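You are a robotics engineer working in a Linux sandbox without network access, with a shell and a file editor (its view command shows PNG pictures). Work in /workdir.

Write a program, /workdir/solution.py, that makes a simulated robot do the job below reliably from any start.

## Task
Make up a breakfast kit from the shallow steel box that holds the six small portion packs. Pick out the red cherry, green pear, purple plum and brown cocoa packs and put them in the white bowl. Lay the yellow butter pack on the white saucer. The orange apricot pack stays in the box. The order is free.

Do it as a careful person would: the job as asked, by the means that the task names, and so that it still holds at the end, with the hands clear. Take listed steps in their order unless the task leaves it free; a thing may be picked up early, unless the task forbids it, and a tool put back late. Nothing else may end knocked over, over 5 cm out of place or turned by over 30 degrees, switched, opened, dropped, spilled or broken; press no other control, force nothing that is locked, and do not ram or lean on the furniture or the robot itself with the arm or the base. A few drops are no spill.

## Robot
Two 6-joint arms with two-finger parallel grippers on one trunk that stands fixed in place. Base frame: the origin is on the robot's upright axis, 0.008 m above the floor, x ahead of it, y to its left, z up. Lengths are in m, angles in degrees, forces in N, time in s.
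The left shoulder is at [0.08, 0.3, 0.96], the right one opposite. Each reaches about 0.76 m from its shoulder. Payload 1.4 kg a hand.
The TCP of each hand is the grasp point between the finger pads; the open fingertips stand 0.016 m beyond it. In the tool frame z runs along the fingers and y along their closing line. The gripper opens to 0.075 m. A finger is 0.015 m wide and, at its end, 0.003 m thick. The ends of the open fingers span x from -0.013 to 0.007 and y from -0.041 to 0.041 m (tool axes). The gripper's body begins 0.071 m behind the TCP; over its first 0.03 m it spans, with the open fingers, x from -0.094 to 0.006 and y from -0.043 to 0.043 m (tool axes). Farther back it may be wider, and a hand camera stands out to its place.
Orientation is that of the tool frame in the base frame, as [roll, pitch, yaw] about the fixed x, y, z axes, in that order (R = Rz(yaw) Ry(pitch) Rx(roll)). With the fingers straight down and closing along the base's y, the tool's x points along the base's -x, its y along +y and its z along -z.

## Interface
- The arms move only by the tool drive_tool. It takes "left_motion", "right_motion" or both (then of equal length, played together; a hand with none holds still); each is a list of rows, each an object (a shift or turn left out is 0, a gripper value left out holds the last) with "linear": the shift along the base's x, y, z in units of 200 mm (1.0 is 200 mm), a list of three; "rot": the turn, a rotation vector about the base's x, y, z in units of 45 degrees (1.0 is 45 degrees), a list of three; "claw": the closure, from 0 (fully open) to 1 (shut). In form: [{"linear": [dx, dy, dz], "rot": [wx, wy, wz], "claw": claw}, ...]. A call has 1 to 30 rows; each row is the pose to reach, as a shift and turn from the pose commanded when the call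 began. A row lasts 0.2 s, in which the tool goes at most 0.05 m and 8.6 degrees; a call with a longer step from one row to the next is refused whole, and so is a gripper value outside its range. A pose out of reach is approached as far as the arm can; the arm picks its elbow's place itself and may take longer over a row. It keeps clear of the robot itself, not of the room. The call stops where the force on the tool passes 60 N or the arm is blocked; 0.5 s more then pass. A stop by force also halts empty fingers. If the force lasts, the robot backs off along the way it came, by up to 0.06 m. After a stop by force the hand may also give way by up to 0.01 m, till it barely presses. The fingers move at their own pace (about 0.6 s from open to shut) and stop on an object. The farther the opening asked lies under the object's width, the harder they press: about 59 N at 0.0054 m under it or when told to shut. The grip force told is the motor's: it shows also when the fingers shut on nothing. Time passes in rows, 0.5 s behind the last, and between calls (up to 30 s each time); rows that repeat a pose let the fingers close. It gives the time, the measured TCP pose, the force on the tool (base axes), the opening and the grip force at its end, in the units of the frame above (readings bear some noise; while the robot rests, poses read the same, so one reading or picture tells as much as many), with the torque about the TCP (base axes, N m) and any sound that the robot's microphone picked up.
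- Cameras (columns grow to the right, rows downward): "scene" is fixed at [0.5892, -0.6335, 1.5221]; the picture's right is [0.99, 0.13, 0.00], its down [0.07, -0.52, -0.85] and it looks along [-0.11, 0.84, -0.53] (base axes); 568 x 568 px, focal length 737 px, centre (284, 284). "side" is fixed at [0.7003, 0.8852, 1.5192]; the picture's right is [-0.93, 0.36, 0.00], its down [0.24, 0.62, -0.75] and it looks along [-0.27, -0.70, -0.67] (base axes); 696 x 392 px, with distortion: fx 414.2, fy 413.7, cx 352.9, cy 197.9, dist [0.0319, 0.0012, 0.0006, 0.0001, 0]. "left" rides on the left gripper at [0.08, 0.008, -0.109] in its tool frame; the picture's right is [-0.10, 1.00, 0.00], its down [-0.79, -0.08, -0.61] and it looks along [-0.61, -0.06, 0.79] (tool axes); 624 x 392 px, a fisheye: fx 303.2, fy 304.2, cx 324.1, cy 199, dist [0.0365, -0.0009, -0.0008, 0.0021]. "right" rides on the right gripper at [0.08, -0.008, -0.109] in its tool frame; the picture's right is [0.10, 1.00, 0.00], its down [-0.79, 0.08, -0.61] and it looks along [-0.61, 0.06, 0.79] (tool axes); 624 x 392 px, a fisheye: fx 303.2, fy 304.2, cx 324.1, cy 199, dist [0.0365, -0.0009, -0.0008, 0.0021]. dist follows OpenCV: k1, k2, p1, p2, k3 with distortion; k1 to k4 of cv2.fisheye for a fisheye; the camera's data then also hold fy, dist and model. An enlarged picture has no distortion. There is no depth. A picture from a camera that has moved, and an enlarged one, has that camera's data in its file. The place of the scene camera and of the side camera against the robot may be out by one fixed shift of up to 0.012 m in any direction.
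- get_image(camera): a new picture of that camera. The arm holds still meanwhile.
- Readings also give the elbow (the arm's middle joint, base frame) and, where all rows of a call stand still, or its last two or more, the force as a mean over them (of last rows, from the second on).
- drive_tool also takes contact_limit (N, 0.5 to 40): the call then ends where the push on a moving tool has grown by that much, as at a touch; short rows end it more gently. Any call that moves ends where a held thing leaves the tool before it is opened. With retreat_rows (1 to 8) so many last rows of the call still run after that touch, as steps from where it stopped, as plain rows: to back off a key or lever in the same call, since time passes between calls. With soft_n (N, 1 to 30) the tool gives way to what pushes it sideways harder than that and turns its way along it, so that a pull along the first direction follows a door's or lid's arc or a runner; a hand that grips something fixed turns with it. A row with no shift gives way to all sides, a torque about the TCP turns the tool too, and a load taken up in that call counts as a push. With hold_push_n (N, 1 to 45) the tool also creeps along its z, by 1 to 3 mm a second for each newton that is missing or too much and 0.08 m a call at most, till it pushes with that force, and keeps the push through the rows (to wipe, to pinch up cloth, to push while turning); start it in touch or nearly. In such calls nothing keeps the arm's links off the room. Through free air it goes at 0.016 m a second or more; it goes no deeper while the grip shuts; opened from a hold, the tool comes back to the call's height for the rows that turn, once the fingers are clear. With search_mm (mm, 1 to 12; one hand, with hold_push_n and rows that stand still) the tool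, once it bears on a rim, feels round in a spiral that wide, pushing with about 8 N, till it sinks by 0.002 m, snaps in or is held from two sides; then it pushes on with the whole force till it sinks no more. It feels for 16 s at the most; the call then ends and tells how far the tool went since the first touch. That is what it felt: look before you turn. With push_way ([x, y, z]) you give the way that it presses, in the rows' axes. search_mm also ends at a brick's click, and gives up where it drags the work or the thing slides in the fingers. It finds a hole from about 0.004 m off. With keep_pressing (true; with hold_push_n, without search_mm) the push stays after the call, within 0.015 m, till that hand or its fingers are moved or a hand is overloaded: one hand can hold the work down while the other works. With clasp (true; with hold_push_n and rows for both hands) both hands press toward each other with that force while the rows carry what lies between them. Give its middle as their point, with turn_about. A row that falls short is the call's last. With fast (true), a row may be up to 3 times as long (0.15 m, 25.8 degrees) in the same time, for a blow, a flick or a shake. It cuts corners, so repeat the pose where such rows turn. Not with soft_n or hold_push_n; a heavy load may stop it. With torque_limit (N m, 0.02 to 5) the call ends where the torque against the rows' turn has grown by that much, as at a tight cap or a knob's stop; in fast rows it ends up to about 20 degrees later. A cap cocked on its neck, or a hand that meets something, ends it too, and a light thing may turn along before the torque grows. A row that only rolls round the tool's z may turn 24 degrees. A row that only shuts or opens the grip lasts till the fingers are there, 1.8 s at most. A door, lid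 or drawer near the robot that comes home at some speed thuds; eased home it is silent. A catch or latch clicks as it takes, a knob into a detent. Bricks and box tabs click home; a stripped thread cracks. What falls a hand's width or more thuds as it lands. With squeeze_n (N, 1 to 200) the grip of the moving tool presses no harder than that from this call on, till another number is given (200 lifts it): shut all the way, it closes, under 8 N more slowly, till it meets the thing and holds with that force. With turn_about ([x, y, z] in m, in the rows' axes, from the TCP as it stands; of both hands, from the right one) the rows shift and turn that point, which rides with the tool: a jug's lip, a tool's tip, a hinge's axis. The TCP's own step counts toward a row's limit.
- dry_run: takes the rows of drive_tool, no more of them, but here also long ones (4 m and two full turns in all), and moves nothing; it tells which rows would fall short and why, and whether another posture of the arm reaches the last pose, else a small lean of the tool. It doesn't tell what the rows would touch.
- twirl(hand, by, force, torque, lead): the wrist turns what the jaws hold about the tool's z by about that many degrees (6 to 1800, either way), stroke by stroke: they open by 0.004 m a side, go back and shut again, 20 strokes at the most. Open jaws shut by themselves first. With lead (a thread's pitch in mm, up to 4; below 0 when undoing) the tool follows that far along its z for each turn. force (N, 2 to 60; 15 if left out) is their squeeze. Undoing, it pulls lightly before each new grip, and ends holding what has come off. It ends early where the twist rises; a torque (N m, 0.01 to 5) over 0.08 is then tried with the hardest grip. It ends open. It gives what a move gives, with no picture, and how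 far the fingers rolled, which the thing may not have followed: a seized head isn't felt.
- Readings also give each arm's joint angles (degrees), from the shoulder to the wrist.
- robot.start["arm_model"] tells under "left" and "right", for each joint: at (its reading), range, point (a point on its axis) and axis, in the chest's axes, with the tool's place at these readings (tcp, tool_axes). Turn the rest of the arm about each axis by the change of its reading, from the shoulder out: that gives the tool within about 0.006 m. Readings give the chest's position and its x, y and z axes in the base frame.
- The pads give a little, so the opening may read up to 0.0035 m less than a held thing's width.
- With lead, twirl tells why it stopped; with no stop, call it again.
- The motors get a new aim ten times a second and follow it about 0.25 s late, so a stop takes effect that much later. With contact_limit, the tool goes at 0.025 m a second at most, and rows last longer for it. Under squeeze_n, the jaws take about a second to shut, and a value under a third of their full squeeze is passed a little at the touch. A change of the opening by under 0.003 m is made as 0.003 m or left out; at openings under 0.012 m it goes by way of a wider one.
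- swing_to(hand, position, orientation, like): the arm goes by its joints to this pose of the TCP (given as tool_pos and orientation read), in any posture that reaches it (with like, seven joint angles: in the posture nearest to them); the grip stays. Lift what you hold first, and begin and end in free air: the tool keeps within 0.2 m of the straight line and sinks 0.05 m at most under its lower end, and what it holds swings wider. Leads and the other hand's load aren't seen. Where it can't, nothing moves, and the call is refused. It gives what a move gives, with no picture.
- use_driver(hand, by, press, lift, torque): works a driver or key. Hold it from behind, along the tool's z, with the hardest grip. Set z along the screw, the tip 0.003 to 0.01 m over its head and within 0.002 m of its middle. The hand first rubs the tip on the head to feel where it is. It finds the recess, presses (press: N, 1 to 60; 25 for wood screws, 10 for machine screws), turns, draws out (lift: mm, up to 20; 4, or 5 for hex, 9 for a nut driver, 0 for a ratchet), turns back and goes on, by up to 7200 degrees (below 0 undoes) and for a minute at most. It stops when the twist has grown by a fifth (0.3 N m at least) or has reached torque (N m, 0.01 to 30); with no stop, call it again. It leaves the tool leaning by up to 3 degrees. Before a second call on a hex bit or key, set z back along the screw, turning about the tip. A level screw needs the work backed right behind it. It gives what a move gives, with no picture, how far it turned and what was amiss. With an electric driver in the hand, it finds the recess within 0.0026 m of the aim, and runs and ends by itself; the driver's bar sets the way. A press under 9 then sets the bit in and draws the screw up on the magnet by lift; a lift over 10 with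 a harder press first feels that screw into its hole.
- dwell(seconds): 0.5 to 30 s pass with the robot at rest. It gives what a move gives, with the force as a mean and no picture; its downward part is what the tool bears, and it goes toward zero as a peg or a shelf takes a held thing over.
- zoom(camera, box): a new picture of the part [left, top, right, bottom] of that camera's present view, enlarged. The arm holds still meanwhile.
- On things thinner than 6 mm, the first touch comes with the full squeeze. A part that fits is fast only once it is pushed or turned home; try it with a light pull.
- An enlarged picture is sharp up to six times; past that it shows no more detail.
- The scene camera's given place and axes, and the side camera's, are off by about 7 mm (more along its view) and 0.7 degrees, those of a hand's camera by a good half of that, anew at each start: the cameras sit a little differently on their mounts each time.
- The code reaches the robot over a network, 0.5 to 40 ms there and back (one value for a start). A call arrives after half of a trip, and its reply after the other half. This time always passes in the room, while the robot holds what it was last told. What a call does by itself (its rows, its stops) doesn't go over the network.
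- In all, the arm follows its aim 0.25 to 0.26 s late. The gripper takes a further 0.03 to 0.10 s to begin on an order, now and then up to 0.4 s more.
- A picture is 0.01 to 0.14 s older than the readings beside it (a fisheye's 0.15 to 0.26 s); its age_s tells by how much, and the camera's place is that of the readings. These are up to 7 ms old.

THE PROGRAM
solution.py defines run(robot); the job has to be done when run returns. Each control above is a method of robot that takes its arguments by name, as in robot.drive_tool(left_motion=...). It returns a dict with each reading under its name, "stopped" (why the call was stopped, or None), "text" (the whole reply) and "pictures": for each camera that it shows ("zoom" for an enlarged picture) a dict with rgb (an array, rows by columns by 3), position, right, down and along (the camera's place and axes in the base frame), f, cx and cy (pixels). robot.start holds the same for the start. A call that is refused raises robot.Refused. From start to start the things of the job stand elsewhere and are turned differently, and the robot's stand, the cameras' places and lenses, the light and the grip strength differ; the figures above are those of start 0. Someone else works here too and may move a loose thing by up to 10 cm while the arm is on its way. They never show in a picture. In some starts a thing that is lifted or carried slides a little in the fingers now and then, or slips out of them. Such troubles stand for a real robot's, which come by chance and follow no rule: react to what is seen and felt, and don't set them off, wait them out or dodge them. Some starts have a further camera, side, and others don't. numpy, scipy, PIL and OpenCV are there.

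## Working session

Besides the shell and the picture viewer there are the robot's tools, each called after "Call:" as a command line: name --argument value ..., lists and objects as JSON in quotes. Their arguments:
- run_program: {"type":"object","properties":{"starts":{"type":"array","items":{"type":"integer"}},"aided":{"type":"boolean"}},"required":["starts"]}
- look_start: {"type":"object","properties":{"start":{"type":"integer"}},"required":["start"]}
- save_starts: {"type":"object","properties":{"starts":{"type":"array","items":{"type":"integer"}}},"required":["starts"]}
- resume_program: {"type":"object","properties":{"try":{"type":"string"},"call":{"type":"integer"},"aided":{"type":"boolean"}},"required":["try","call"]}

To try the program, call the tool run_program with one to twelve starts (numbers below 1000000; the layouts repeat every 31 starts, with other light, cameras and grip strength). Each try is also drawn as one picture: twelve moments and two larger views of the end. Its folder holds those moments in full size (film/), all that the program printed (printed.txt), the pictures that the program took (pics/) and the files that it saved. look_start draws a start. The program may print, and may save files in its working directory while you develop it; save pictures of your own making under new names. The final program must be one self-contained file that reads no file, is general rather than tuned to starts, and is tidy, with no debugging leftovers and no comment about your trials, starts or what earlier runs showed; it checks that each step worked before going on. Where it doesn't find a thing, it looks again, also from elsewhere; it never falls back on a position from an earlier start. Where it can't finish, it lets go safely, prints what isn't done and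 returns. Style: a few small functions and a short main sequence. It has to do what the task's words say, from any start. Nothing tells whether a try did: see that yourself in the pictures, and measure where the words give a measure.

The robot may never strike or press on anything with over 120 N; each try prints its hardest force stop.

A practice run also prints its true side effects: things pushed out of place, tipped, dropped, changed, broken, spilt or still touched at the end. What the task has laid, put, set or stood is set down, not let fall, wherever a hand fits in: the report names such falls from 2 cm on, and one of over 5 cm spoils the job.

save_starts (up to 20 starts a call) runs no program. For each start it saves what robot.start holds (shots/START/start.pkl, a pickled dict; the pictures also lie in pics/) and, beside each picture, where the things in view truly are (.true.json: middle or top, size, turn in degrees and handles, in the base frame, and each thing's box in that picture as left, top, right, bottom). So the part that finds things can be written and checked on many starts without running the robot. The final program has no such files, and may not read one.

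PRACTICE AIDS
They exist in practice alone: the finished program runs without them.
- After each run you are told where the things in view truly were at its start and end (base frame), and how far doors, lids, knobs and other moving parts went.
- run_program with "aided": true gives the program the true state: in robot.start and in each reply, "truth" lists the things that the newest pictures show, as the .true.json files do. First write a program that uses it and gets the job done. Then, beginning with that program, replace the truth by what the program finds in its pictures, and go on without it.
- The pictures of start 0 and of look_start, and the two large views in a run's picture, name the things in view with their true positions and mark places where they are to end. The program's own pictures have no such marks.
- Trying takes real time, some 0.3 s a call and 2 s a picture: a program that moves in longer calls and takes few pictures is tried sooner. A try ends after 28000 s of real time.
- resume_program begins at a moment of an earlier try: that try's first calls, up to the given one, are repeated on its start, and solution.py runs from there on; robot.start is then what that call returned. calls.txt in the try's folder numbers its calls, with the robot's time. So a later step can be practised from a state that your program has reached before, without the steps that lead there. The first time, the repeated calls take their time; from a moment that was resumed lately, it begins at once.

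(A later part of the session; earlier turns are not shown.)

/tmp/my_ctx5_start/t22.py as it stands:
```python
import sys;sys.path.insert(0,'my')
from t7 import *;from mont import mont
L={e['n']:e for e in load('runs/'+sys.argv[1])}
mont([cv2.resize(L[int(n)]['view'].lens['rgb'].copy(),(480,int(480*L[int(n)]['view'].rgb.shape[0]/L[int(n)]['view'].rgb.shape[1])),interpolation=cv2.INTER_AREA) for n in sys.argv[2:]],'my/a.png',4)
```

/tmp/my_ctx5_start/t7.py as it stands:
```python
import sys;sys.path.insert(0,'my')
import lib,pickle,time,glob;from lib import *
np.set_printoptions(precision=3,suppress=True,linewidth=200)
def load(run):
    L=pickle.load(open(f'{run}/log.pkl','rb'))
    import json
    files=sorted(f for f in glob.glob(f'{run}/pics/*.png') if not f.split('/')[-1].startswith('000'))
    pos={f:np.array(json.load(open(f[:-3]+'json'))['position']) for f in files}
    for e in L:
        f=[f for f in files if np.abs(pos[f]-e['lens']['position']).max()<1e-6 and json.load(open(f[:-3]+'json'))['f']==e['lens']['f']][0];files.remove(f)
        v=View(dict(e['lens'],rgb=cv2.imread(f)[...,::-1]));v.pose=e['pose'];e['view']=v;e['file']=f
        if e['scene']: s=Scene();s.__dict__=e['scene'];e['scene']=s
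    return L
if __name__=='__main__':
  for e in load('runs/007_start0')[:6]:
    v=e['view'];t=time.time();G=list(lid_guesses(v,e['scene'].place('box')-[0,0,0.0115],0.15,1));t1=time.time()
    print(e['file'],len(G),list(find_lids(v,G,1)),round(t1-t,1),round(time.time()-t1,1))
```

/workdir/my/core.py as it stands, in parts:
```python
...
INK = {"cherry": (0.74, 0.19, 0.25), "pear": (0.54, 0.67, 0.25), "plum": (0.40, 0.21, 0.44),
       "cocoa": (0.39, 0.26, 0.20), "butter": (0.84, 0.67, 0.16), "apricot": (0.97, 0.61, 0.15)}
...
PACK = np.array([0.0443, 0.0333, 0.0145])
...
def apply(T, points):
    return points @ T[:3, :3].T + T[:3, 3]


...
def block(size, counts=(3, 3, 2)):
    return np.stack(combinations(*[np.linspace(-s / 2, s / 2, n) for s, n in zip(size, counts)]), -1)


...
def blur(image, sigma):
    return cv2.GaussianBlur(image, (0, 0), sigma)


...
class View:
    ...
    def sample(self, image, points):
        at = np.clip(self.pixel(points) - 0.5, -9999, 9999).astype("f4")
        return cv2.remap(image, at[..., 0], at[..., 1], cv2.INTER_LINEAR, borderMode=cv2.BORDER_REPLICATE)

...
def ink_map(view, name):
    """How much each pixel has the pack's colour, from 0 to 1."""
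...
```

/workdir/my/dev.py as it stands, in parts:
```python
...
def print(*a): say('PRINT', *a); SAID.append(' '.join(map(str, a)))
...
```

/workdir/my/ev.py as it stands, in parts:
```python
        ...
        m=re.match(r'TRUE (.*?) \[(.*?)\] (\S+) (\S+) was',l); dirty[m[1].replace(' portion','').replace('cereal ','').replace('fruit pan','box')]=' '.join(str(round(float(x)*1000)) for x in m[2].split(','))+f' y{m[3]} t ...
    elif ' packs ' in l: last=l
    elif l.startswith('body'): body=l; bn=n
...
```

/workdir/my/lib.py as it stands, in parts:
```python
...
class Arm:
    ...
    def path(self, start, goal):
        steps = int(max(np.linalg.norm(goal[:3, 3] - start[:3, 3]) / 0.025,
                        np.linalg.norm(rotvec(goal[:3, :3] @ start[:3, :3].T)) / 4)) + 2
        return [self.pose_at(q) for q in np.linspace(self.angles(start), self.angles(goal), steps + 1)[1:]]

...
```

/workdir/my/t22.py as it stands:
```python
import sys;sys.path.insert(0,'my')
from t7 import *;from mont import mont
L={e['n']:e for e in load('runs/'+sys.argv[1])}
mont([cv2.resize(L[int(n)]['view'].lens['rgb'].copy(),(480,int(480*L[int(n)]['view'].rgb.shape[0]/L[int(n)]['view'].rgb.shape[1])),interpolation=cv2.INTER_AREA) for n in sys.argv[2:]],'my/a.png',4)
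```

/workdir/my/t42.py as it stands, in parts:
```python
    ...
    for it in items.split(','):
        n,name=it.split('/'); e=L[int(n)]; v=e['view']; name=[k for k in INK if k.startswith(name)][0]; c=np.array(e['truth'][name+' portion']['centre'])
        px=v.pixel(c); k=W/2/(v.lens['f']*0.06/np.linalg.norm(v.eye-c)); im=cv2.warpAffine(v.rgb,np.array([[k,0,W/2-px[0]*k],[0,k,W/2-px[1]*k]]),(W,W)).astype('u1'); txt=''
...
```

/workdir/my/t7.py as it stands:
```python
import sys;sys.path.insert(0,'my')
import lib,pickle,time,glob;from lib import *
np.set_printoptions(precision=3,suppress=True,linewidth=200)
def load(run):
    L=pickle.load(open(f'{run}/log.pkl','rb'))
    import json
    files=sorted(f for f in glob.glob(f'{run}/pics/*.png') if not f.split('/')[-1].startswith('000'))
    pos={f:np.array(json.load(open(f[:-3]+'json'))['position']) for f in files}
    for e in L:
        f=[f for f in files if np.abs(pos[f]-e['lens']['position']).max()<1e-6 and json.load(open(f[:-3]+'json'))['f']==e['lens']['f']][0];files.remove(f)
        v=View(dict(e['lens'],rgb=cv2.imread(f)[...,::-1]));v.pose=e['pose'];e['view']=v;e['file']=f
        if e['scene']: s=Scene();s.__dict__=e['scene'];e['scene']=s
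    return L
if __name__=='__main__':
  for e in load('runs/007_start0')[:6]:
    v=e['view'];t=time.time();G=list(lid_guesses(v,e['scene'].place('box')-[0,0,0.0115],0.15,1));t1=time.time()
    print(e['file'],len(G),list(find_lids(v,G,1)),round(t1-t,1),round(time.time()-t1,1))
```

Call:
run_program --starts '[22,25,28]' --aided true

```text
start 22: the program ran to its end; ended at 488 s after 245 calls; force stops 0; side effects: butter portion tipped; cocoa portion was dropped, not set down; cocoa portion was let fall 11 cm into its place; picture: runs/019_start22/film.png
truly, at the start (base frame, m): cherry portion middle [0.519, 0.327, 0.873], turned -174.0 degrees; cereal bowl middle [0.487, 0.487, 0.891], turned 171.0 degrees; pear portion middle [0.527, 0.248, 0.873], turned -174.0 degrees; plum portion middle [0.535, 0.168, 0.873], turned -174.0 degrees; cocoa portion middle [0.601, 0.255, 0.873], turned -174.0 degrees; butter portion middle [0.593, 0.345, 0.873], turned -174.0 degrees; saucer middle [0.62, 0.019, 0.872], turned -108.0 degrees; probe thermometer middle [0.57, -0.308, 0.873], turned -84.0 degrees; egg middle [0.485, 0.674, 0.885], turned -170.0 degrees; salad counter top drawer middle [0.604, -0.307, 0.679], slid to 0.0743 (shut 0.0, open 0.46); egg middle [0.478, 0.748, 0.885], turned -169.0 degrees; egg pan middle [0.517, 0.737, 0.887], turned -84.0 degrees; egg middle [0.471, 0.823, 0.885], turned -170.0 degrees; side plate middle [0.587, -0.21, 0.63], turned -75.0 degrees; ice maker switch middle [0.703, -0.157, 0.942], turned to -0.0 degrees (shut 0.0, open 44.0); egg middle [0.547, 0.669, 0.886], turned -175.0 degrees
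truly, at the end (base frame, m): 
truly, parts that move: salad counter top drawer slides from 0 (shut) to 460 (open) mm: 74.3 at the start, 74.3 to 74.3 on the way, 74.3 at the end; ice maker switch turns from 0 (shut) to 44 (open) degrees: -0 at the start, -0 to -0 on the way, -0 at the end; plate warmer door turns from 0 (shut) to 100 (open) degrees: 0 at the start, 0 to 0 on the way, 0 at the end; plate warmer dial turns from 0 (shut) to 180 (open) degrees: 0 at the start, 0 to 0 on the way, 0 at the end; probe thermometer switch turns from 0 (shut) to 44 (open) degrees: -0 at the start, -0 to -0 on the way, -0 at the end
cherry: INJ; cherry: the fingers didn't get hold of it; pear: INJ; plum: INJ; cocoa: INJ; butter: INJ 7 ["not done: the butter pack isn't known to lie lid up"]

start 25: the program ran to its end; ended at 1284 s after 578 calls; force stops 0; side effects: apricot portion was pushed out of place; cocoa portion was dropped, not set down; cocoa portion was let fall 7 cm into its place; picture: runs/019_start25/film.png
truly, at the start (base frame, m): cherry portion middle [0.572, 0.247, 0.864], turned -179.0 degrees; cereal bowl middle [0.536, 0.418, 0.882], turned -77.0 degrees; pear portion middle [0.573, 0.167, 0.864], turned -179.0 degrees; plum portion middle [0.574, 0.087, 0.864], turned -179.0 degrees; cocoa portion middle [0.648, 0.168, 0.864], turned -179.0 degrees; butter portion middle [0.647, 0.258, 0.864], turned -179.0 degrees; saucer middle [0.623, -0.061, 0.862], turned 96.0 degrees; probe thermometer middle [0.569, -0.39, 0.864], turned -89.0 degrees; probe thermometer switch middle [0.545, -0.498, 0.862], turned to -0.0 degrees (shut 0.0, open 44.0); fruit pan middle [0.613, 0.168, 0.868], turned -89.0 degrees; salad counter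 top drawer middle [0.605, -0.392, 0.67], slid to 0.0725 (shut 0.0, open 0.46); ice maker switch middle [0.715, -0.251, 0.933], turned to -0.0 degrees (shut 0.0, open 44.0); side plate middle [0.596, -0.293, 0.621], turned -80.0 degrees; apricot portion middle [0.65, 0.078, 0.864], turned -179.0 degrees; egg middle [0.568, 0.595, 0.876], turned -175.0 degrees; egg middle [0.629, 0.586, 0.877], turned -180.0 degrees
truly, at the end (base frame, m): 
truly, parts that move: probe thermometer switch turns from 0 (shut) to 44 (open) degrees: -0 at the start, -0 to -0 on the way, -0 at the end; salad counter top drawer slides from 0 (shut) to 460 (open) mm: 72.5 at the start, 72.5 to 72.5 on the way, 72.5 at the end; ice maker switch turns from 0 (shut) to 44 (open) degrees: -0 at the start, -0 to -0 on the way, -0 at the end; plate warmer door turns from 0 (shut) to 100 (open) degrees: 0 at the start, 0 to 0 on the way, 0 at the end; plate warmer dial turns from 0 (shut) to 180 (open) degrees: 0 at the start, 0 to 0 on the way, 0 at the end
cherry: INJ; pear: INJ; plum: INJ; cocoa: INJ; cocoa: it isn't to be seen; butter: INJ 13 ["not done: the cocoa pack isn't known to be in the bowl"]

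start 28: the program ran to its end; ended at 468 s after 245 calls; force stops 0; side effects: butter portion tipped; picture: runs/019_start28/film.png
truly, at the start (base frame, m): cherry portion middle [0.55, 0.381, 0.866], turned -175.0 degrees; cereal bowl middle [0.625, 0.534, 0.884], turned -90.0 degrees; pear portion middle [0.557, 0.301, 0.866], turned -175.0 degrees; plum portion middle [0.564, 0.221, 0.866], turned -175.0 degrees; cocoa portion middle [0.632, 0.308, 0.866], turned -175.0 degrees; butter portion middle [0.624, 0.397, 0.866], turned -175.0 degrees; saucer middle [0.594, 0.066, 0.865], turned -89.0 degrees; probe thermometer middle [0.593, -0.255, 0.866], turned -85.0 degrees; egg middle [0.521, 0.727, 0.878], turned -171.0 degrees; blending pot middle [0.696, -0.52, 0.91], turned -175.0 degrees; salad counter top drawer middle [0.701, -0.249, 0.672], slid to 0.0 (shut 0.0, open 0.46); egg middle [0.515, 0.802, 0.878], turned -170.0 degrees; ice maker switch middle [0.728, -0.106, 0.935], turned to -0.0 degrees (shut 0.0, open 44.0); egg pan middle [0.553, 0.791, 0.88], turned -85.0 degrees; egg middle [0.582, 0.722, 0.879], turned -176.0 degrees; egg middle [0.508, 0.877, 0.878], turned -171.0 degrees
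truly, at the end (base frame, m): cherry portion middle [0.623, 0.567, 0.876], turned -153.0 degrees; cereal bowl middle [0.63, 0.551, 0.884], turned -89.0 degrees; pear portion middle [0.646, 0.544, 0.885], turned -63.0 degrees; plum portion middle [0.617, 0.574, 0.896], turned -88.0 degrees; cocoa portion middle [0.652, 0.53, 0.894], turned 38.0 degrees; butter portion middle [0.595, 0.065, 0.872], turned 155.0 degrees; saucer middle [0.594, 0.066, 0.865], turned -89.0 degrees; probe thermometer middle [0.593, -0.255, 0.866], turned -85.0 degrees; blending pot middle [0.696, -0.52, 0.91], turned -175.0 degrees; salad counter top drawer middle [0.701, -0.249, 0.672], slid to 0.0 (shut 0.0, open 0.46); ice maker switch middle [0.728, -0.106, 0.935], turned to -0.0 degrees (shut 0.0, open 44.0); egg middle [0.521, 0.727, 0.878], turned -171.0 degrees
truly, parts that move: salad counter top drawer slides from 0 (shut) to 460 (open) mm: 0 at the start, 0 to 0 on the way, 0 at the end; ice maker switch turns from 0 (shut) to 44 (open) degrees: -0 at the start, -0 to -0 on the way, -0 at the end; plate warmer door turns from 0 (shut) to 100 (open) degrees: 0 at the start, 0 to 0 on the way, 0 at the end; egg boiler switch turns from 0 (shut) to 44 (open) degrees: -0 at the start, -0 to -0 on the way, -0 at the end; plate warmer dial turns from 0 (shut) to 180 (open) degrees: 0 at the start, 0 to 0 on the way, 0 at the end; ice maker lid turns from 0 (shut) to 100 (open) degrees: -0 at the start, -0 to -0 on the way, -0 at the end
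cherry: INJ; pear: INJ; plum: INJ; cocoa: INJ; butter: INJ 6 ["not done: the butter pack isn't known to lie lid up"]
```

```bash
cd /workdir && sed -i "s/    elif ' packs ' in l: last=l/    elif ' packs ' in l: last=l/" my/ev.py; for s in 22 25 28; do python3 my/ev.py 019_start$s | sed 's/ askew0.[0-9]$//; s/ box\[[^]]*\]//'; echo; done
```

```text
11 G cherry e[ 2 -2 -2] 1.5 az0.5 w34.2 tilt10
   T cherry 514 384 946 y-167 t1
23 cherry: INJ
29 G cherry e[ -5 25 -79] BODY 2.0 az-72.9 w45.5 tilt10 askew1.3
39 cherry: MISS
46 G cherry e[ -4 25 -82] BODY 2.9 hit2.2 az-74.9 w45.5 tilt10 askew4.7
   T cherry 472 509 883 y-54 t180 | bowl 479 495 891 y170 t0 | pear 518 231 873 y-169 t0 | plum 533 155 873 y-169 t0 | cocoa 591 247 873 y-170 t0 | butter 577 332 873 y-149 t180 | box 557 241 877 y-79 t0 | apricot 608 160 873 y-169 t0
72 G pear e[ 3 -2 -3] 1.5 az6.0 w34.2 tilt10
   T pear 517 318 873 y-156 t0
85 pear: INJ
91 G pear e[ 1 -2 -2] 1.5 az19.2 w34.2 tilt10
   T pear 487 481 892 y-148 t34 | cherry 471 512 883 y-55 t180
113 G plum e[ 2 -2 -1] 1.7 az5.9 w34.2 tilt15
   T plum 538 266 873 y124 t0 | cocoa 595 247 873 y-172 t0
126 plum: INJ
132 G plum e[ 1 -2 -2] 1.6 az29.4 w45.5 tilt10
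   T plum 467 515 897 y120 t0 | cherry 472 509 883 y-54 t180 | bowl 479 496 891 y170 t0 | pear 491 478 891 y-145 t31
153 G cocoa e[ 4 -3 -2] 1.9 az2.8 w34.2 tilt22.5
   T cocoa 594 243 905 y-170 t0
169 cocoa: INJ
   T cocoa 550 263 959 y142 t3
180 G cocoa e[ 27 -52 -57] BODY 3.1 az-15.6 w34.2 lean10 tilt22.5 askew8.6
   T cocoa 569 259 873 y-146 t180
183 G cocoa e[ 8 0 -2] BODY 2.5 hit1.2 az27.9 w34.2 tilt20 askew3.1
   T cocoa 543 147 873 y-155 t180
206 G butter e[-1 -4 1] BODY 2.7 az23.6 w34.2 tilt40
   T butter 640 142 899 y-179 t180
218 butter: INJ
224 G butter e[ 18 -6 -12] BODY 3.9 az-1.2 w34.2 tilt47.5 back0.2 l3 r11
226 G butter e[0 0 0] BODY 2.6 az-3.1 w34.2 tilt40
   T butter 619 20 879 y159 t180
245 not done: the butter pack isn't known to l

11 G cherry e[ 3 -2 -3] 1.8 az1.3 w32.6 tilt20
   T cherry 578 291 890 y-177 t0
23 cherry: INJ
29 G cherry e[ 3 -3 -4] 1.9 az3.9 w32.6 tilt20
   T cherry 529 434 874 y-167 t0
51 G pear e[ 4 -1 -3] 1.9 az1.3 w32.6 tilt22.5
   T pear 563 287 890 y164 t0
64 pear: INJ
70 G pear e[ 2 -3 -4] 1.7 az-15.1 w32.6 tilt17.5
   T pear 538 399 874 y-170 t0
92 G plum e[ 3 2 -1] 2.2 az1.4 w32.6 tilt30
   T plum 589 173 864 y-6 t180
105 plum: INJ
111 G plum e[ 3 -2 -5] BODY 2.0 az-7.6 w32.6 tilt25
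   T plum 528 436 890 y12 t179
133 G cocoa e[ 4 1 -2] 2.4 az2.0 w32.6 tilt37.5
   T cocoa 607 300 943 y-166 t5
146 cocoa: INJ
200 cocoa: it isn't to be seen
254 cocoa: it isn't to be seen
308 cocoa: it isn't to be seen
314 G butter e[ 4 0 -6] 5.1 hit0.5 az1.9 w32.6 sw-20 lean10 tilt35 l5 r11 askew22.3
327 butter: INJ
333 G butter e[ 17 -184 10] 2.8 az-14.5 w32.6 tilt47.5 l11 r8
404 cocoa: it isn't to be seen
458 cocoa: it isn't to be seen
466 G cocoa e[-15 86 -86] BODY 4.7 hit0.0 az-56.3 w43.4 sw20 lean10 tilt17.5 back-0.2 l8 r11 askew23.4
519 cocoa: it isn't to be seen
573 cocoa: it isn't to be seen
578 not done: the cocoa pack isn't known to be

11 G cherry e[6 3 2] 2.4 az7.4 w32.4 tilt35
   T cherry 593 437 892 y-168 t0
24 cherry: INJ
30 G cherry e[6 4 3] 2.4 az13.7 w32.4 tilt35
   T cherry 625 550 876 y-161 t0
51 G pear e[5 2 2] 2.4 az7.4 w32.4 tilt35
   T pear 653 418 892 y-82 t180
64 pear: INJ
90 G pear e[ 9 10 0] BODY 2.5 az8.7 w43.1 tilt37.5 askew1.1
94 G pear e[ 25 10 -13] BODY 4.0 az-3.8 w43.1 sw20 lean-10 tilt40 sh0.6 l8 r11 askew19.7
   T cherry 619 558 876 y-156 t0 | bowl 626 539 884 y-90 t0 | pear 642 535 885 y-65 t154
124 G plum e[4 0 2] 2.5 az6.9 w32.4 tilt37.5
   T plum 621 360 874 y-95 t158
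137 plum: INJ
145 G plum e[11 7 -1] BODY 3.8 az-3.7 w43.1 lean10 tilt37.5 askew10.4
   T plum 620 566 897 y-92 t152 | cherry 628 562 876 y-156 t0 | bowl 635 545 884 y-90 t0 | pear 652 538 885 y-62 t156
166 G cocoa e[5 3 3] 2.5 az6.6 w32.4 tilt37.5
   T cocoa 569 319 866 y-33 t0
179 cocoa: INJ
185 G cocoa e[3 2 1] 2.6 az-29.9 w32.4 tilt37.5
   T cocoa 652 530 894 y39 t25 | cherry 623 567 876 y-153 t0 | bowl 630 551 884 y-89 t0 | pear 646 544 885 y-62 t155 | plum 617 574 896 y-88 t152
205 G butter e[6 6 3] 2.2 az7.6 w32.4 tilt27.5 l5 r11 askew1.1e-05
   T butter 635 310 866 y144 t180
218 butter: INJ
224 G butter e[2 4 5] BODY 2.5 az-30.6 w32.4 tilt32.5 askew3.2
   T butter 595 65 872 y155 t179
245 not done: the butter pack isn't known to l
```

```bash
cd /workdir && sed -n '/^  #29 packs/,/^#6[0-2] to/p' runs/019_start22/trace.txt | grep -v ' lid \| rim \|view\|follow\|dish' | sed 's/ portion//; s/  */ /g; s/ was.*//' | cut -c1-130 | head -60
```

```text
 #29 packs skew [-1.7 -1.2 -0. ] box [ 3 -5 -3]
 body cherry 1.45 [0.509 0.409 0.867] tilt 1.44
 #29 packs skew [-1.7 -1.2 -0. ] box [ 3 -5 -3]
 #29 packs skew [-1.7 -1.2 -0. ] che [ -5 25 -79] box [ 3 -5 -3]
 grasp cherry 2.06 hit=0 az=-72.9 w=45.5 sw=0 lean=0 tilt=10 back=0 sh=1 l=11 r=11 askew=1.34 span=0.473
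#30 to [0.424 0.395 0.961] tilt 10 err [-0.3 -0.6 0.9] Fz 1.1 gap 0.0695 
#31 to [0.438 0.398 0.957] tilt 10 err [-0.3 0.2 -0.3] Fz -2.5 gap 0.0695 
 #32 packs skew [-1.7 -1.2 -0. ] box [ 3 -5 -3]
 unread cherry
#33 to [0.479 0.402 0.97 ] tilt 17.8 err [2.8 0. 0. ] Fz -3.7 gap 0.0751 
 #34 packs skew [-1.7 -1.2 -0. ] box [ 3 -5 -3]
 body cherry 1.42 [0.51 0.412 0.863] tilt 5.71
 #34 packs skew [-1.7 -1.2 -0. ] box [ 3 -5 -3]
 #34 packs skew [-1.7 -1.2 -0. ] che [ -4 28 -83] box [ 3 -5 -3]
#35 to [0.436 0.367 0.961] tilt 10 err [-1.4 0.2 1.2] Fz 0.4 gap 0.0689 
#36 to [0.482 0.372 0.933] tilt 10 err [-3.2 0.5 0.1] Fz -1.2 gap 0.0689 
#37 to [0.509 0.415 0.873] tilt 10 err [ 0.1 -6.5 15.5] Fz 4.5 gap 0.0691 
#38 to [0.51 0.413 0.875] tilt 10.2 err [ 0.1 -4.5 13.3] Fz 4.2 gap 0.0691 
#39 to [0.482 0.372 0.933] tilt 10 err [-0.1 2.7 -4.5] Fz 0.7 gap 0.0689 
PRINT cherry: the fingers didn't get hold of it
#40 to [0.438 0.369 0.961] tilt 10.2 err [ 0.4 1.2 -2.9] Fz 1 gap 0.0689 
#41 to [0.513 0.252 1.018] tilt 20.2 err [ 0.3 2.4 -4.1] Fz -3.1 gap 0.0751 
 #42 packs skew [-1.9 -1.3 -0. ] apr [-4 -7 -2] coc [ 6 -7 -2] but [18 -5 -3] pea [ 6 2 -3] plu [-4 2 -2] box [ 6 -2 -3]
#43 to [0.47 0.478 0.992] tilt 15.7 err [1. 2.3 2.1] Fz 0.2 gap 0.0751 
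#45 to [0.481 0.405 0.966] tilt 17.8 err [ 0.5 0. -3.6] Fz -0.9 gap 0.0751 
 #46 packs skew [-1.9 -1.3 -0. ] box [ 6 -2 -3]
 body cherry 1.45 [0.51 0.409 0.864] tilt 7.74
 #46 packs skew [-1.9 -1.3 -0. ] box [ 6 -2 -3]
 #46 packs skew [-1.9 -1.3 -0. ] che [ -4 25 -82] box [ 6 -2 -3]
 grasp cherry 2.97 hit=2.24 az=-74.9 w=45.5 sw=0 lean=0 tilt=10 back=0 sh=1 l=11 r=11 askew=4.7 span=0.474
#47 to [0.42 0.393 0.961] tilt 10 err [-0.2 -0.3 -1.8] Fz 1.5 gap 0.0695 
#48 to [0.44 0.398 0.954] tilt 10 err [-0.9 0.9 -2.9] Fz -2 gap 0.0695 
 #49 packs skew [ 0.1 -0.7 -0. ] but [ 5 -18 -4] box [ -5 -15 -4]
 unread cherry
#50 to [0.417 0.394 0.96 ] tilt 8.01 err [ 1.7 0.5 -0.9] Fz 1.6 gap 0.0695 
#51 to [0.48 0.402 0.967] tilt 17.8 err [ 1.5 -0.1 -2.4] Fz -2.6 gap 0.0751 
 #52 packs skew [ 0.1 -0.7 -0. ] box [ -5 -15 -4]
 body cherry 1.5 [0.508 0.415 0.864] tilt 6.31
 #52 packs skew [ 0.1 -0.7 -0. ] box [ -5 -15 -4]
 #52 packs skew [ 0.1 -0.7 -0. ] che [ -6 31 -82] box [ -5 -15 -4]
#53 to [0.435 0.368 0.96 ] tilt 10 err [-2.4 -0.3 -1.3] Fz 0 gap 0.0689 
#54 to [0.479 0.374 0.934] tilt 10 err [-3.4 1.1 -2.4] Fz -2 gap 0.0689 
#55 to [0.508 0.418 0.874] tilt 10 err [ 1.7 -2.7 3.8] Fz 0.3 gap 0.0689 
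 TRUE cherry [0.506, 0.414, 0.869] -157 180
 TRUE cereal bowl [0.479, 0.495, 0.891] 170 0
 TRUE pear [0.53, 0.251, 0.873] -176 0
 TRUE plum [0.535, 0.172, 0.873] -176 0
 TRUE cocoa [0.605, 0.256, 0.873] -176 0
 TRUE butter [0.598, 0.346, 0.873] -176 0
 TRUE fruit pan [0.57, 0.254, 0.877] -86 0
#56 to [0.508 0.417 0.874] tilt 9.97 err [ 0.8 -1.5 3.1] Fz 0.8 gap 0.0459 
 TRUE cherry [0.473, 0.379, 0.914] -161 165
 TRUE pear [0.519, 0.234, 0.886] -170 6
 TRUE plum [0.533, 0.156, 0.877] -170 6
 TRUE cocoa [0.593, 0.247, 0.886] -170 6
 TRUE butter [0.577, 0.334, 0.896] -170 6
 TRUE fruit pan [0.559, 0.241, 0.89] -80 6
 TRUE apricot [0.609, 0.159, 0.876] -170 6
 TRUE side plate [0.587, -0.21, 0.63] -75 0
 TRUE side plate [0.604, -0.407, 0.63] -80 0
```

View /workdir/runs/019_start25/film.png

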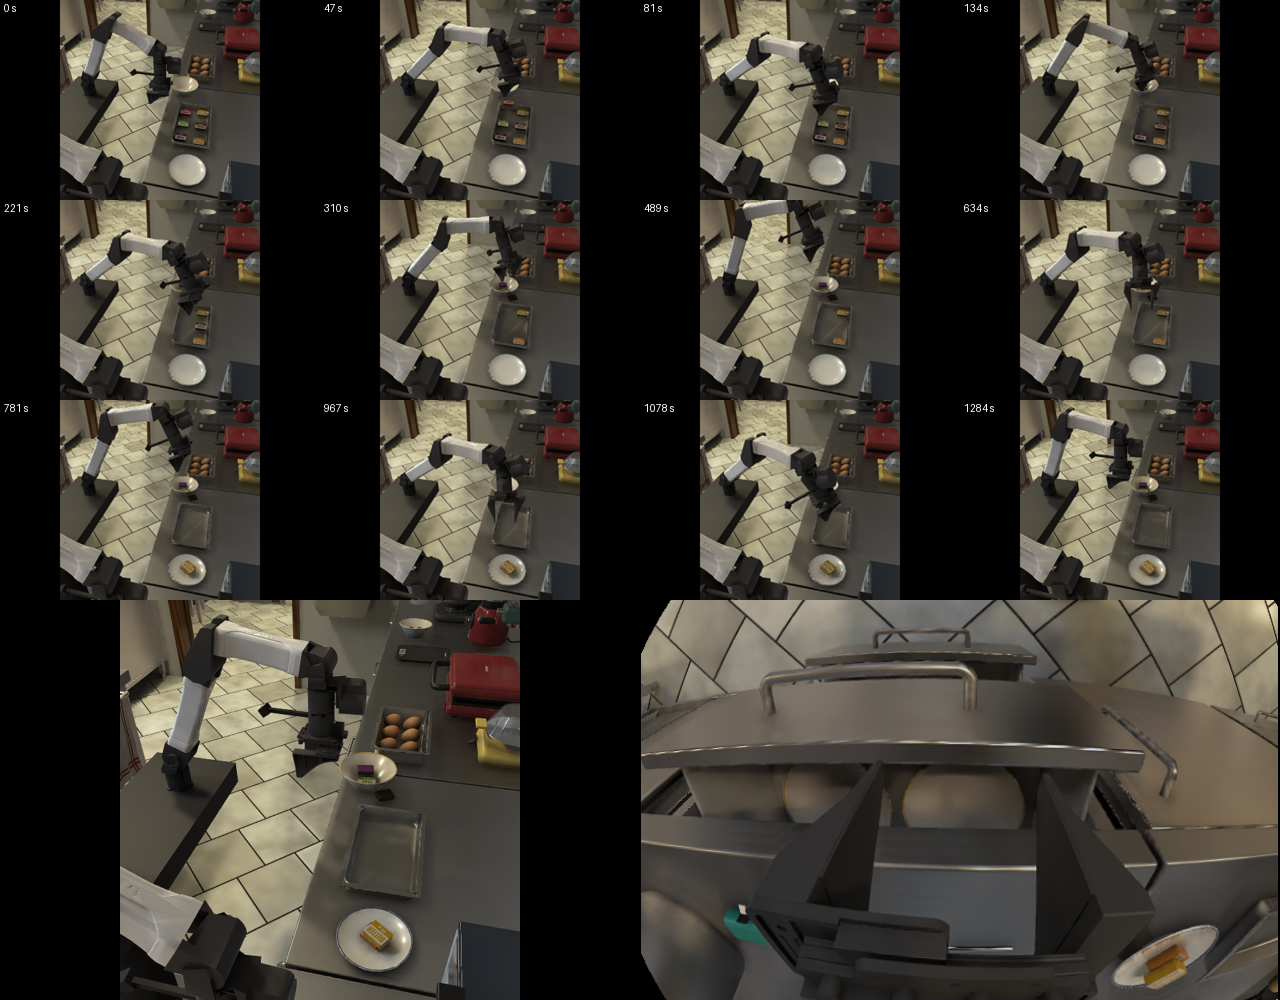

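```bash
cd /workdir && grep ' body \| packs \|grasp' runs/019_start25/trace.txt | awk '/body/{printf "%s %s [%s %s %s t%s | ",$2,$3,$4,$5,$6,$NF} /packs/{if($1!=p)printf "\n%s ",$1; p=$1}' | grep cocoa | head -14; sed -n '/^  #329 packs/,/^#345 to/p' runs/019_start25/trace.txt | grep -v ' rim \|view\|follow\|dish' | sed 's/ portion//; s/  */ /g; s/ was.*//' | cut -c1-120 | head -40
```

```text
#154 cocoa 1.24 [[0.595 0.383 0.854] t2.03 | 
#161 cocoa 1.19 [[0.536 0.396 0.876] t2.47 | 
#163 cocoa 1.01 [[0.58 0.364 0.875] t57.2 | cocoa 0.882 [[0.524 0.421 0.896] t1.68 | 
#172 cocoa 0.974 [[0.58 0.365 0.874] t59.9 | cocoa 0.927 [[0.531 0.447 0.878] t5.62 | 
#178 cocoa 1.13 [[0.641 0.087 0.873] t2.14 | 
#182 cocoa 1.16 [[0.647 0.093 0.868] t0.762 | 
#184 cocoa 1.3 [[0.639 0.089 0.875] t0.964 | 
#186 cocoa 0.877 [[0.518 0.429 0.893] t3.34 | 
#188 cocoa 0.917 [[0.532 0.441 0.875] t2.45 | 
#190 cocoa 0.772 [[0.516 0.436 0.894] t1.12 | 
#192 cocoa 0.947 [[0.53 0.433 0.875] t1.39 | 
#208 cocoa 1.24 [[0.593 0.385 0.855] t2.26 | 
#217 cocoa 1.11 [[0.593 0.38 0.855] t2.8 | 
#224 cocoa 0.952 [[0.536 0.398 0.877] t16.7 | 
 #329 packs skew [-2.5 -1.3 -0. ] but [ 17 -185 9] box [ 6 -3 -4]
#330 to [0.531 0.002 1.004] tilt 38.5 err [ 0.1 -2.2 2.1] Fz -5.5 gap 0.0745 
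#332 to [0.569 0.109 1.007] tilt 35.6 err [-1.3 0.5 0.8] Fz 1.5 gap 0.0745 
 lid butter 0.959 butter [0.664 0.074 0.882] [-0.109 -0.398 -4.467]
 #333 packs skew [-2.5 -1.3 -0. ] but [ 17 -184 10] box [ 6 -3 -4]
 grasp butter 2.81 hit=0 az=-14.5 w=32.6 sw=0 lean=0 tilt=47.5 back=0 sh=1 l=11 r=8 askew=0.0217 span=0.488
#334 to [0.649 0.08 0.962] tilt 47.5 err [ 1.3 -0.9 4.7] Fz 2.8 gap 0.0526 
 lid butter 0.984 butter [0.661 0.071 0.884] [-0.562 -0.596 -3.886]
 #335 packs skew [-2.5 -1.3 -0. ] but [ 14 -188 13] box [ 6 -3 -4]
#336 to [0.649 0.075 0.907] tilt 47.5 err [0.4 0.2 1.4] Fz 0.8 gap 0.0526 
#337 to [0.649 0.075 0.885] tilt 47.5 err [ 0.9 -0.2 4.2] Fz 1.5 gap 0.0526 
#338 to [0.649 0.075 0.885] tilt 47.5 err [ 0.4 -0.3 -3.1] Fz 2.6 gap 0.0328 
#339 to [0.649 0.075 0.907] tilt 47.5 err [-2.9 1.8 -6.4] Fz -2 gap 0.0328 
 release butter 1.47 az=0 tilt=55 lean=0 near=0 fall=1.16 slant=8.37 height=20.7 span=0.487
#340 to [0.646 0.077 0.916] tilt 46.4 err [-1.6 0.6 -3.3] Fz -2.2 gap 0.0328 
#341 to [ 0.62 -0.053 0.92 ] tilt 55 err [0.8 1.9 0.5] Fz -0.9 gap 0.0328 
 release butter 1.47 az=0 tilt=55 lean=0 near=0 fall=1.16 slant=8.37 height=20.7 span=0.487
#343 to [ 0.616 -0.058 0.893] tilt 55 err [ 0. 1.9 -4.5] Fz 0.8 gap 0.0328 
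#344 to [ 0.616 -0.058 0.873] tilt 55 err [ 4.4 -3.1 12.5] Fz 3.1 gap 0.0328 
#345 to [ 0.617 -0.059 0.875] tilt 55.6 err [-0.1 -1.3 -2.1] Fz 1.1 gap 0.0417 
```

```bash
cd /workdir && sed -i "s/c=np.array(e\['truth'\]\[name+' portion'\]\['centre'\])/c=max(e['fits'],key=lambda f:f[1])[2][:3,3] if e.get('fits') else np.array(e['truth'][name+' portion']['centre'])/" my/t42.py && python3 my/t42.py 019/25:154/co,161/co,217/co,184/co,466/co 019/28:90/pe,94/pe 019/22:180/co,224/b,226/b; python3 my/t22.py 019_start28 70 72 74 76 78 2>&1 | tail -1 >/dev/null; python3 my/t42.py 019/25:154/co,161/co,217/co,184/co,466/co 019/28:90/pe,94/pe 019/22:180/co,224/b,226/b;  grep ' body \| packs \|grasp' runs/019_start28/trace.txt | awk '/body/{o=o sprintf("%s %s %s %s %s t%s | ",$2,$3,$4,$5,$6,$NF)} /packs/{if(o)print $1,o; o=""}' | grep pear | head
```

```text
#70 pear 1.22 [0.703 0.436 0.863] t3.01 | 
#72 pear 1.32 [0.692 0.462 0.866] t3.72 | pear 1.33 [0.66 0.426 0.893] t3.39 | 
#76 pear 1.03 [0.706 0.39 0.87 t2.82 | pear 1.03 [0.706 0.389 0.869] t2.01 | 
#76 pear 1.27 [0.697 0.431 0.865] t5.11 | 
#79 pear 1.26 [0.695 0.425 0.868] t7.68 | 
#81 pear 1.25 [0.691 0.455 0.869] t11.2 | pear 1.26 [0.683 0.448 0.874] t10.2 | 
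#83 pear 1.07 [0.692 0.399 0.875] t11.2 | pear 1.11 [0.688 0.402 0.878] t10.8 | 
#85 pear 1.29 [0.685 0.427 0.871] t8.92 | 
#88 pear 1.32 [0.697 0.432 0.866] t9.23 | 
#90 pear 1.19 [0.69 0.448 0.869] t12.5 | pear 1.46 [0.662 0.428 0.892] t1.19 | 
```

View /workdir/my/a.png

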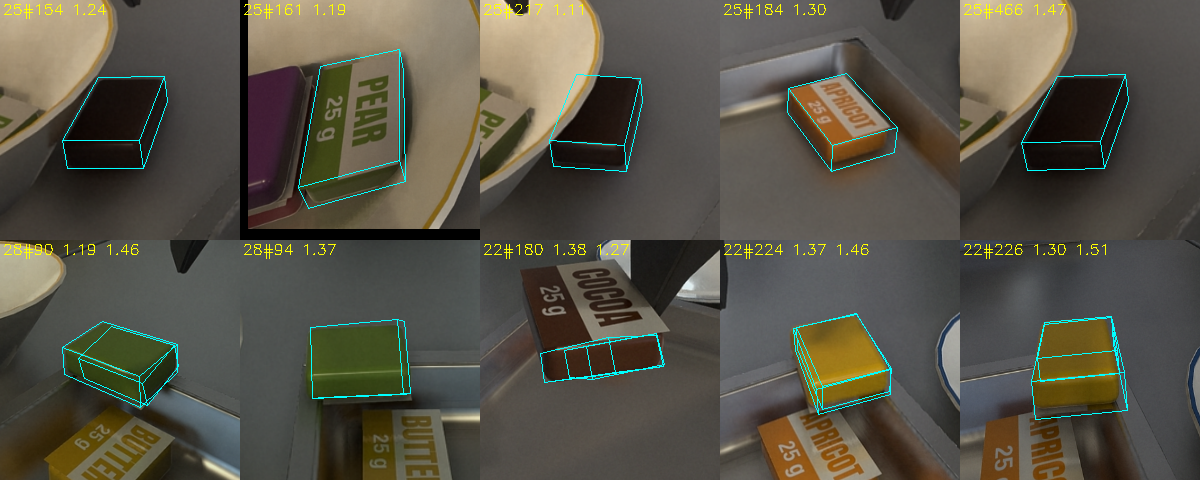

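```bash
cd /workdir && cat > my/t43.py <<'E'
import sys;sys.path.insert(0,'my')
from t7 import *
for run,items in (('019_start25',(154,466,184,161)),('019_start22',(183,226)),('019_start28',(90,145))):
    L={e['n']:e for e in load('runs/'+run)}
    for n in items:
        e=L[n];v=e['view'];name,m,T=max(e['fits'],key=lambda f:f[1]); P=apply(T,block(PACK*0.7,(8,8,2)))[None]
        c=np.median(v.sample(blur(v.rgb,1),P)[0],0); w=np.median(v.rgb,(0,1)); k=(c+4)/(w+4); t=k/k.sum()-1/3; ink=np.divide(INK[name],sum(INK[name]))-1/3
        print(run,n,name,c.round(),w,'rel',k.round(2),'ratio %.2f hue %.0f'%(t@ink/(ink@ink),np.degrees(np.arccos(t@ink/np.linalg.norm(t)/np.linalg.norm(ink)))),'ink %.2f'%v.sample(ink_map(v,name),P).mean())
I={n:np.divide(i,sum(i))-1/3 for n,i in INK.items()}
print({n:(round(np.degrees(np.arctan2((t[1]-t[2])/2**.5,t[0]*1.5**.5))),round(np.linalg.norm(t),2)) for n,t in I.items()})
E
python3 my/t43.py
```

```text
019_start25 154 cocoa [23. 15. 12.] [79. 75. 67.] rel [0.33 0.24 0.22] ratio 0.64 hue 7 ink 0.74
019_start25 466 cocoa [24. 15. 11.] [82. 77. 71.] rel [0.32 0.23 0.2 ] ratio 0.75 hue 3 ink 0.87
019_start25 184 cocoa [158. 110.  69.] [93. 87. 80.] rel [1.67 1.26 0.87] ratio 0.91 hue 11 ink 0.01
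019_start25 161 cocoa [101.  95.  66.] [84. 79. 72.] rel [1.19 1.19 0.92] ratio 0.31 hue 41 ink 0.00
019_start22 183 cocoa [59. 41. 31.] [85. 83. 79.] rel [0.71 0.51 0.42] ratio 0.79 hue 0 ink 1.00
019_start22 226 butter [109.  86.  24.] [72. 71. 69.] rel [1.48 1.2  0.38] ratio 0.88 hue 0 ink 1.00
019_start28 90 pear [64. 77. 31.] [61. 60. 50.] rel [1.04 1.27 0.66] ratio 0.71 hue 4 ink 0.96
019_start28 145 plum [52. 32. 51.] [68. 67. 58.] rel [0.77 0.5  0.88] ratio 0.76 hue 7 ink 0.96
{'cherry': (-6, np.float64(0.36)), 'pear': (78, np.float64(0.21)), 'plum': (-69, np.float64(0.17)), 'cocoa': (18, np.float64(0.16)), 'butter': (46, np.float64(0.3)), 'apricot': (34, np.float64(0.34))}
```

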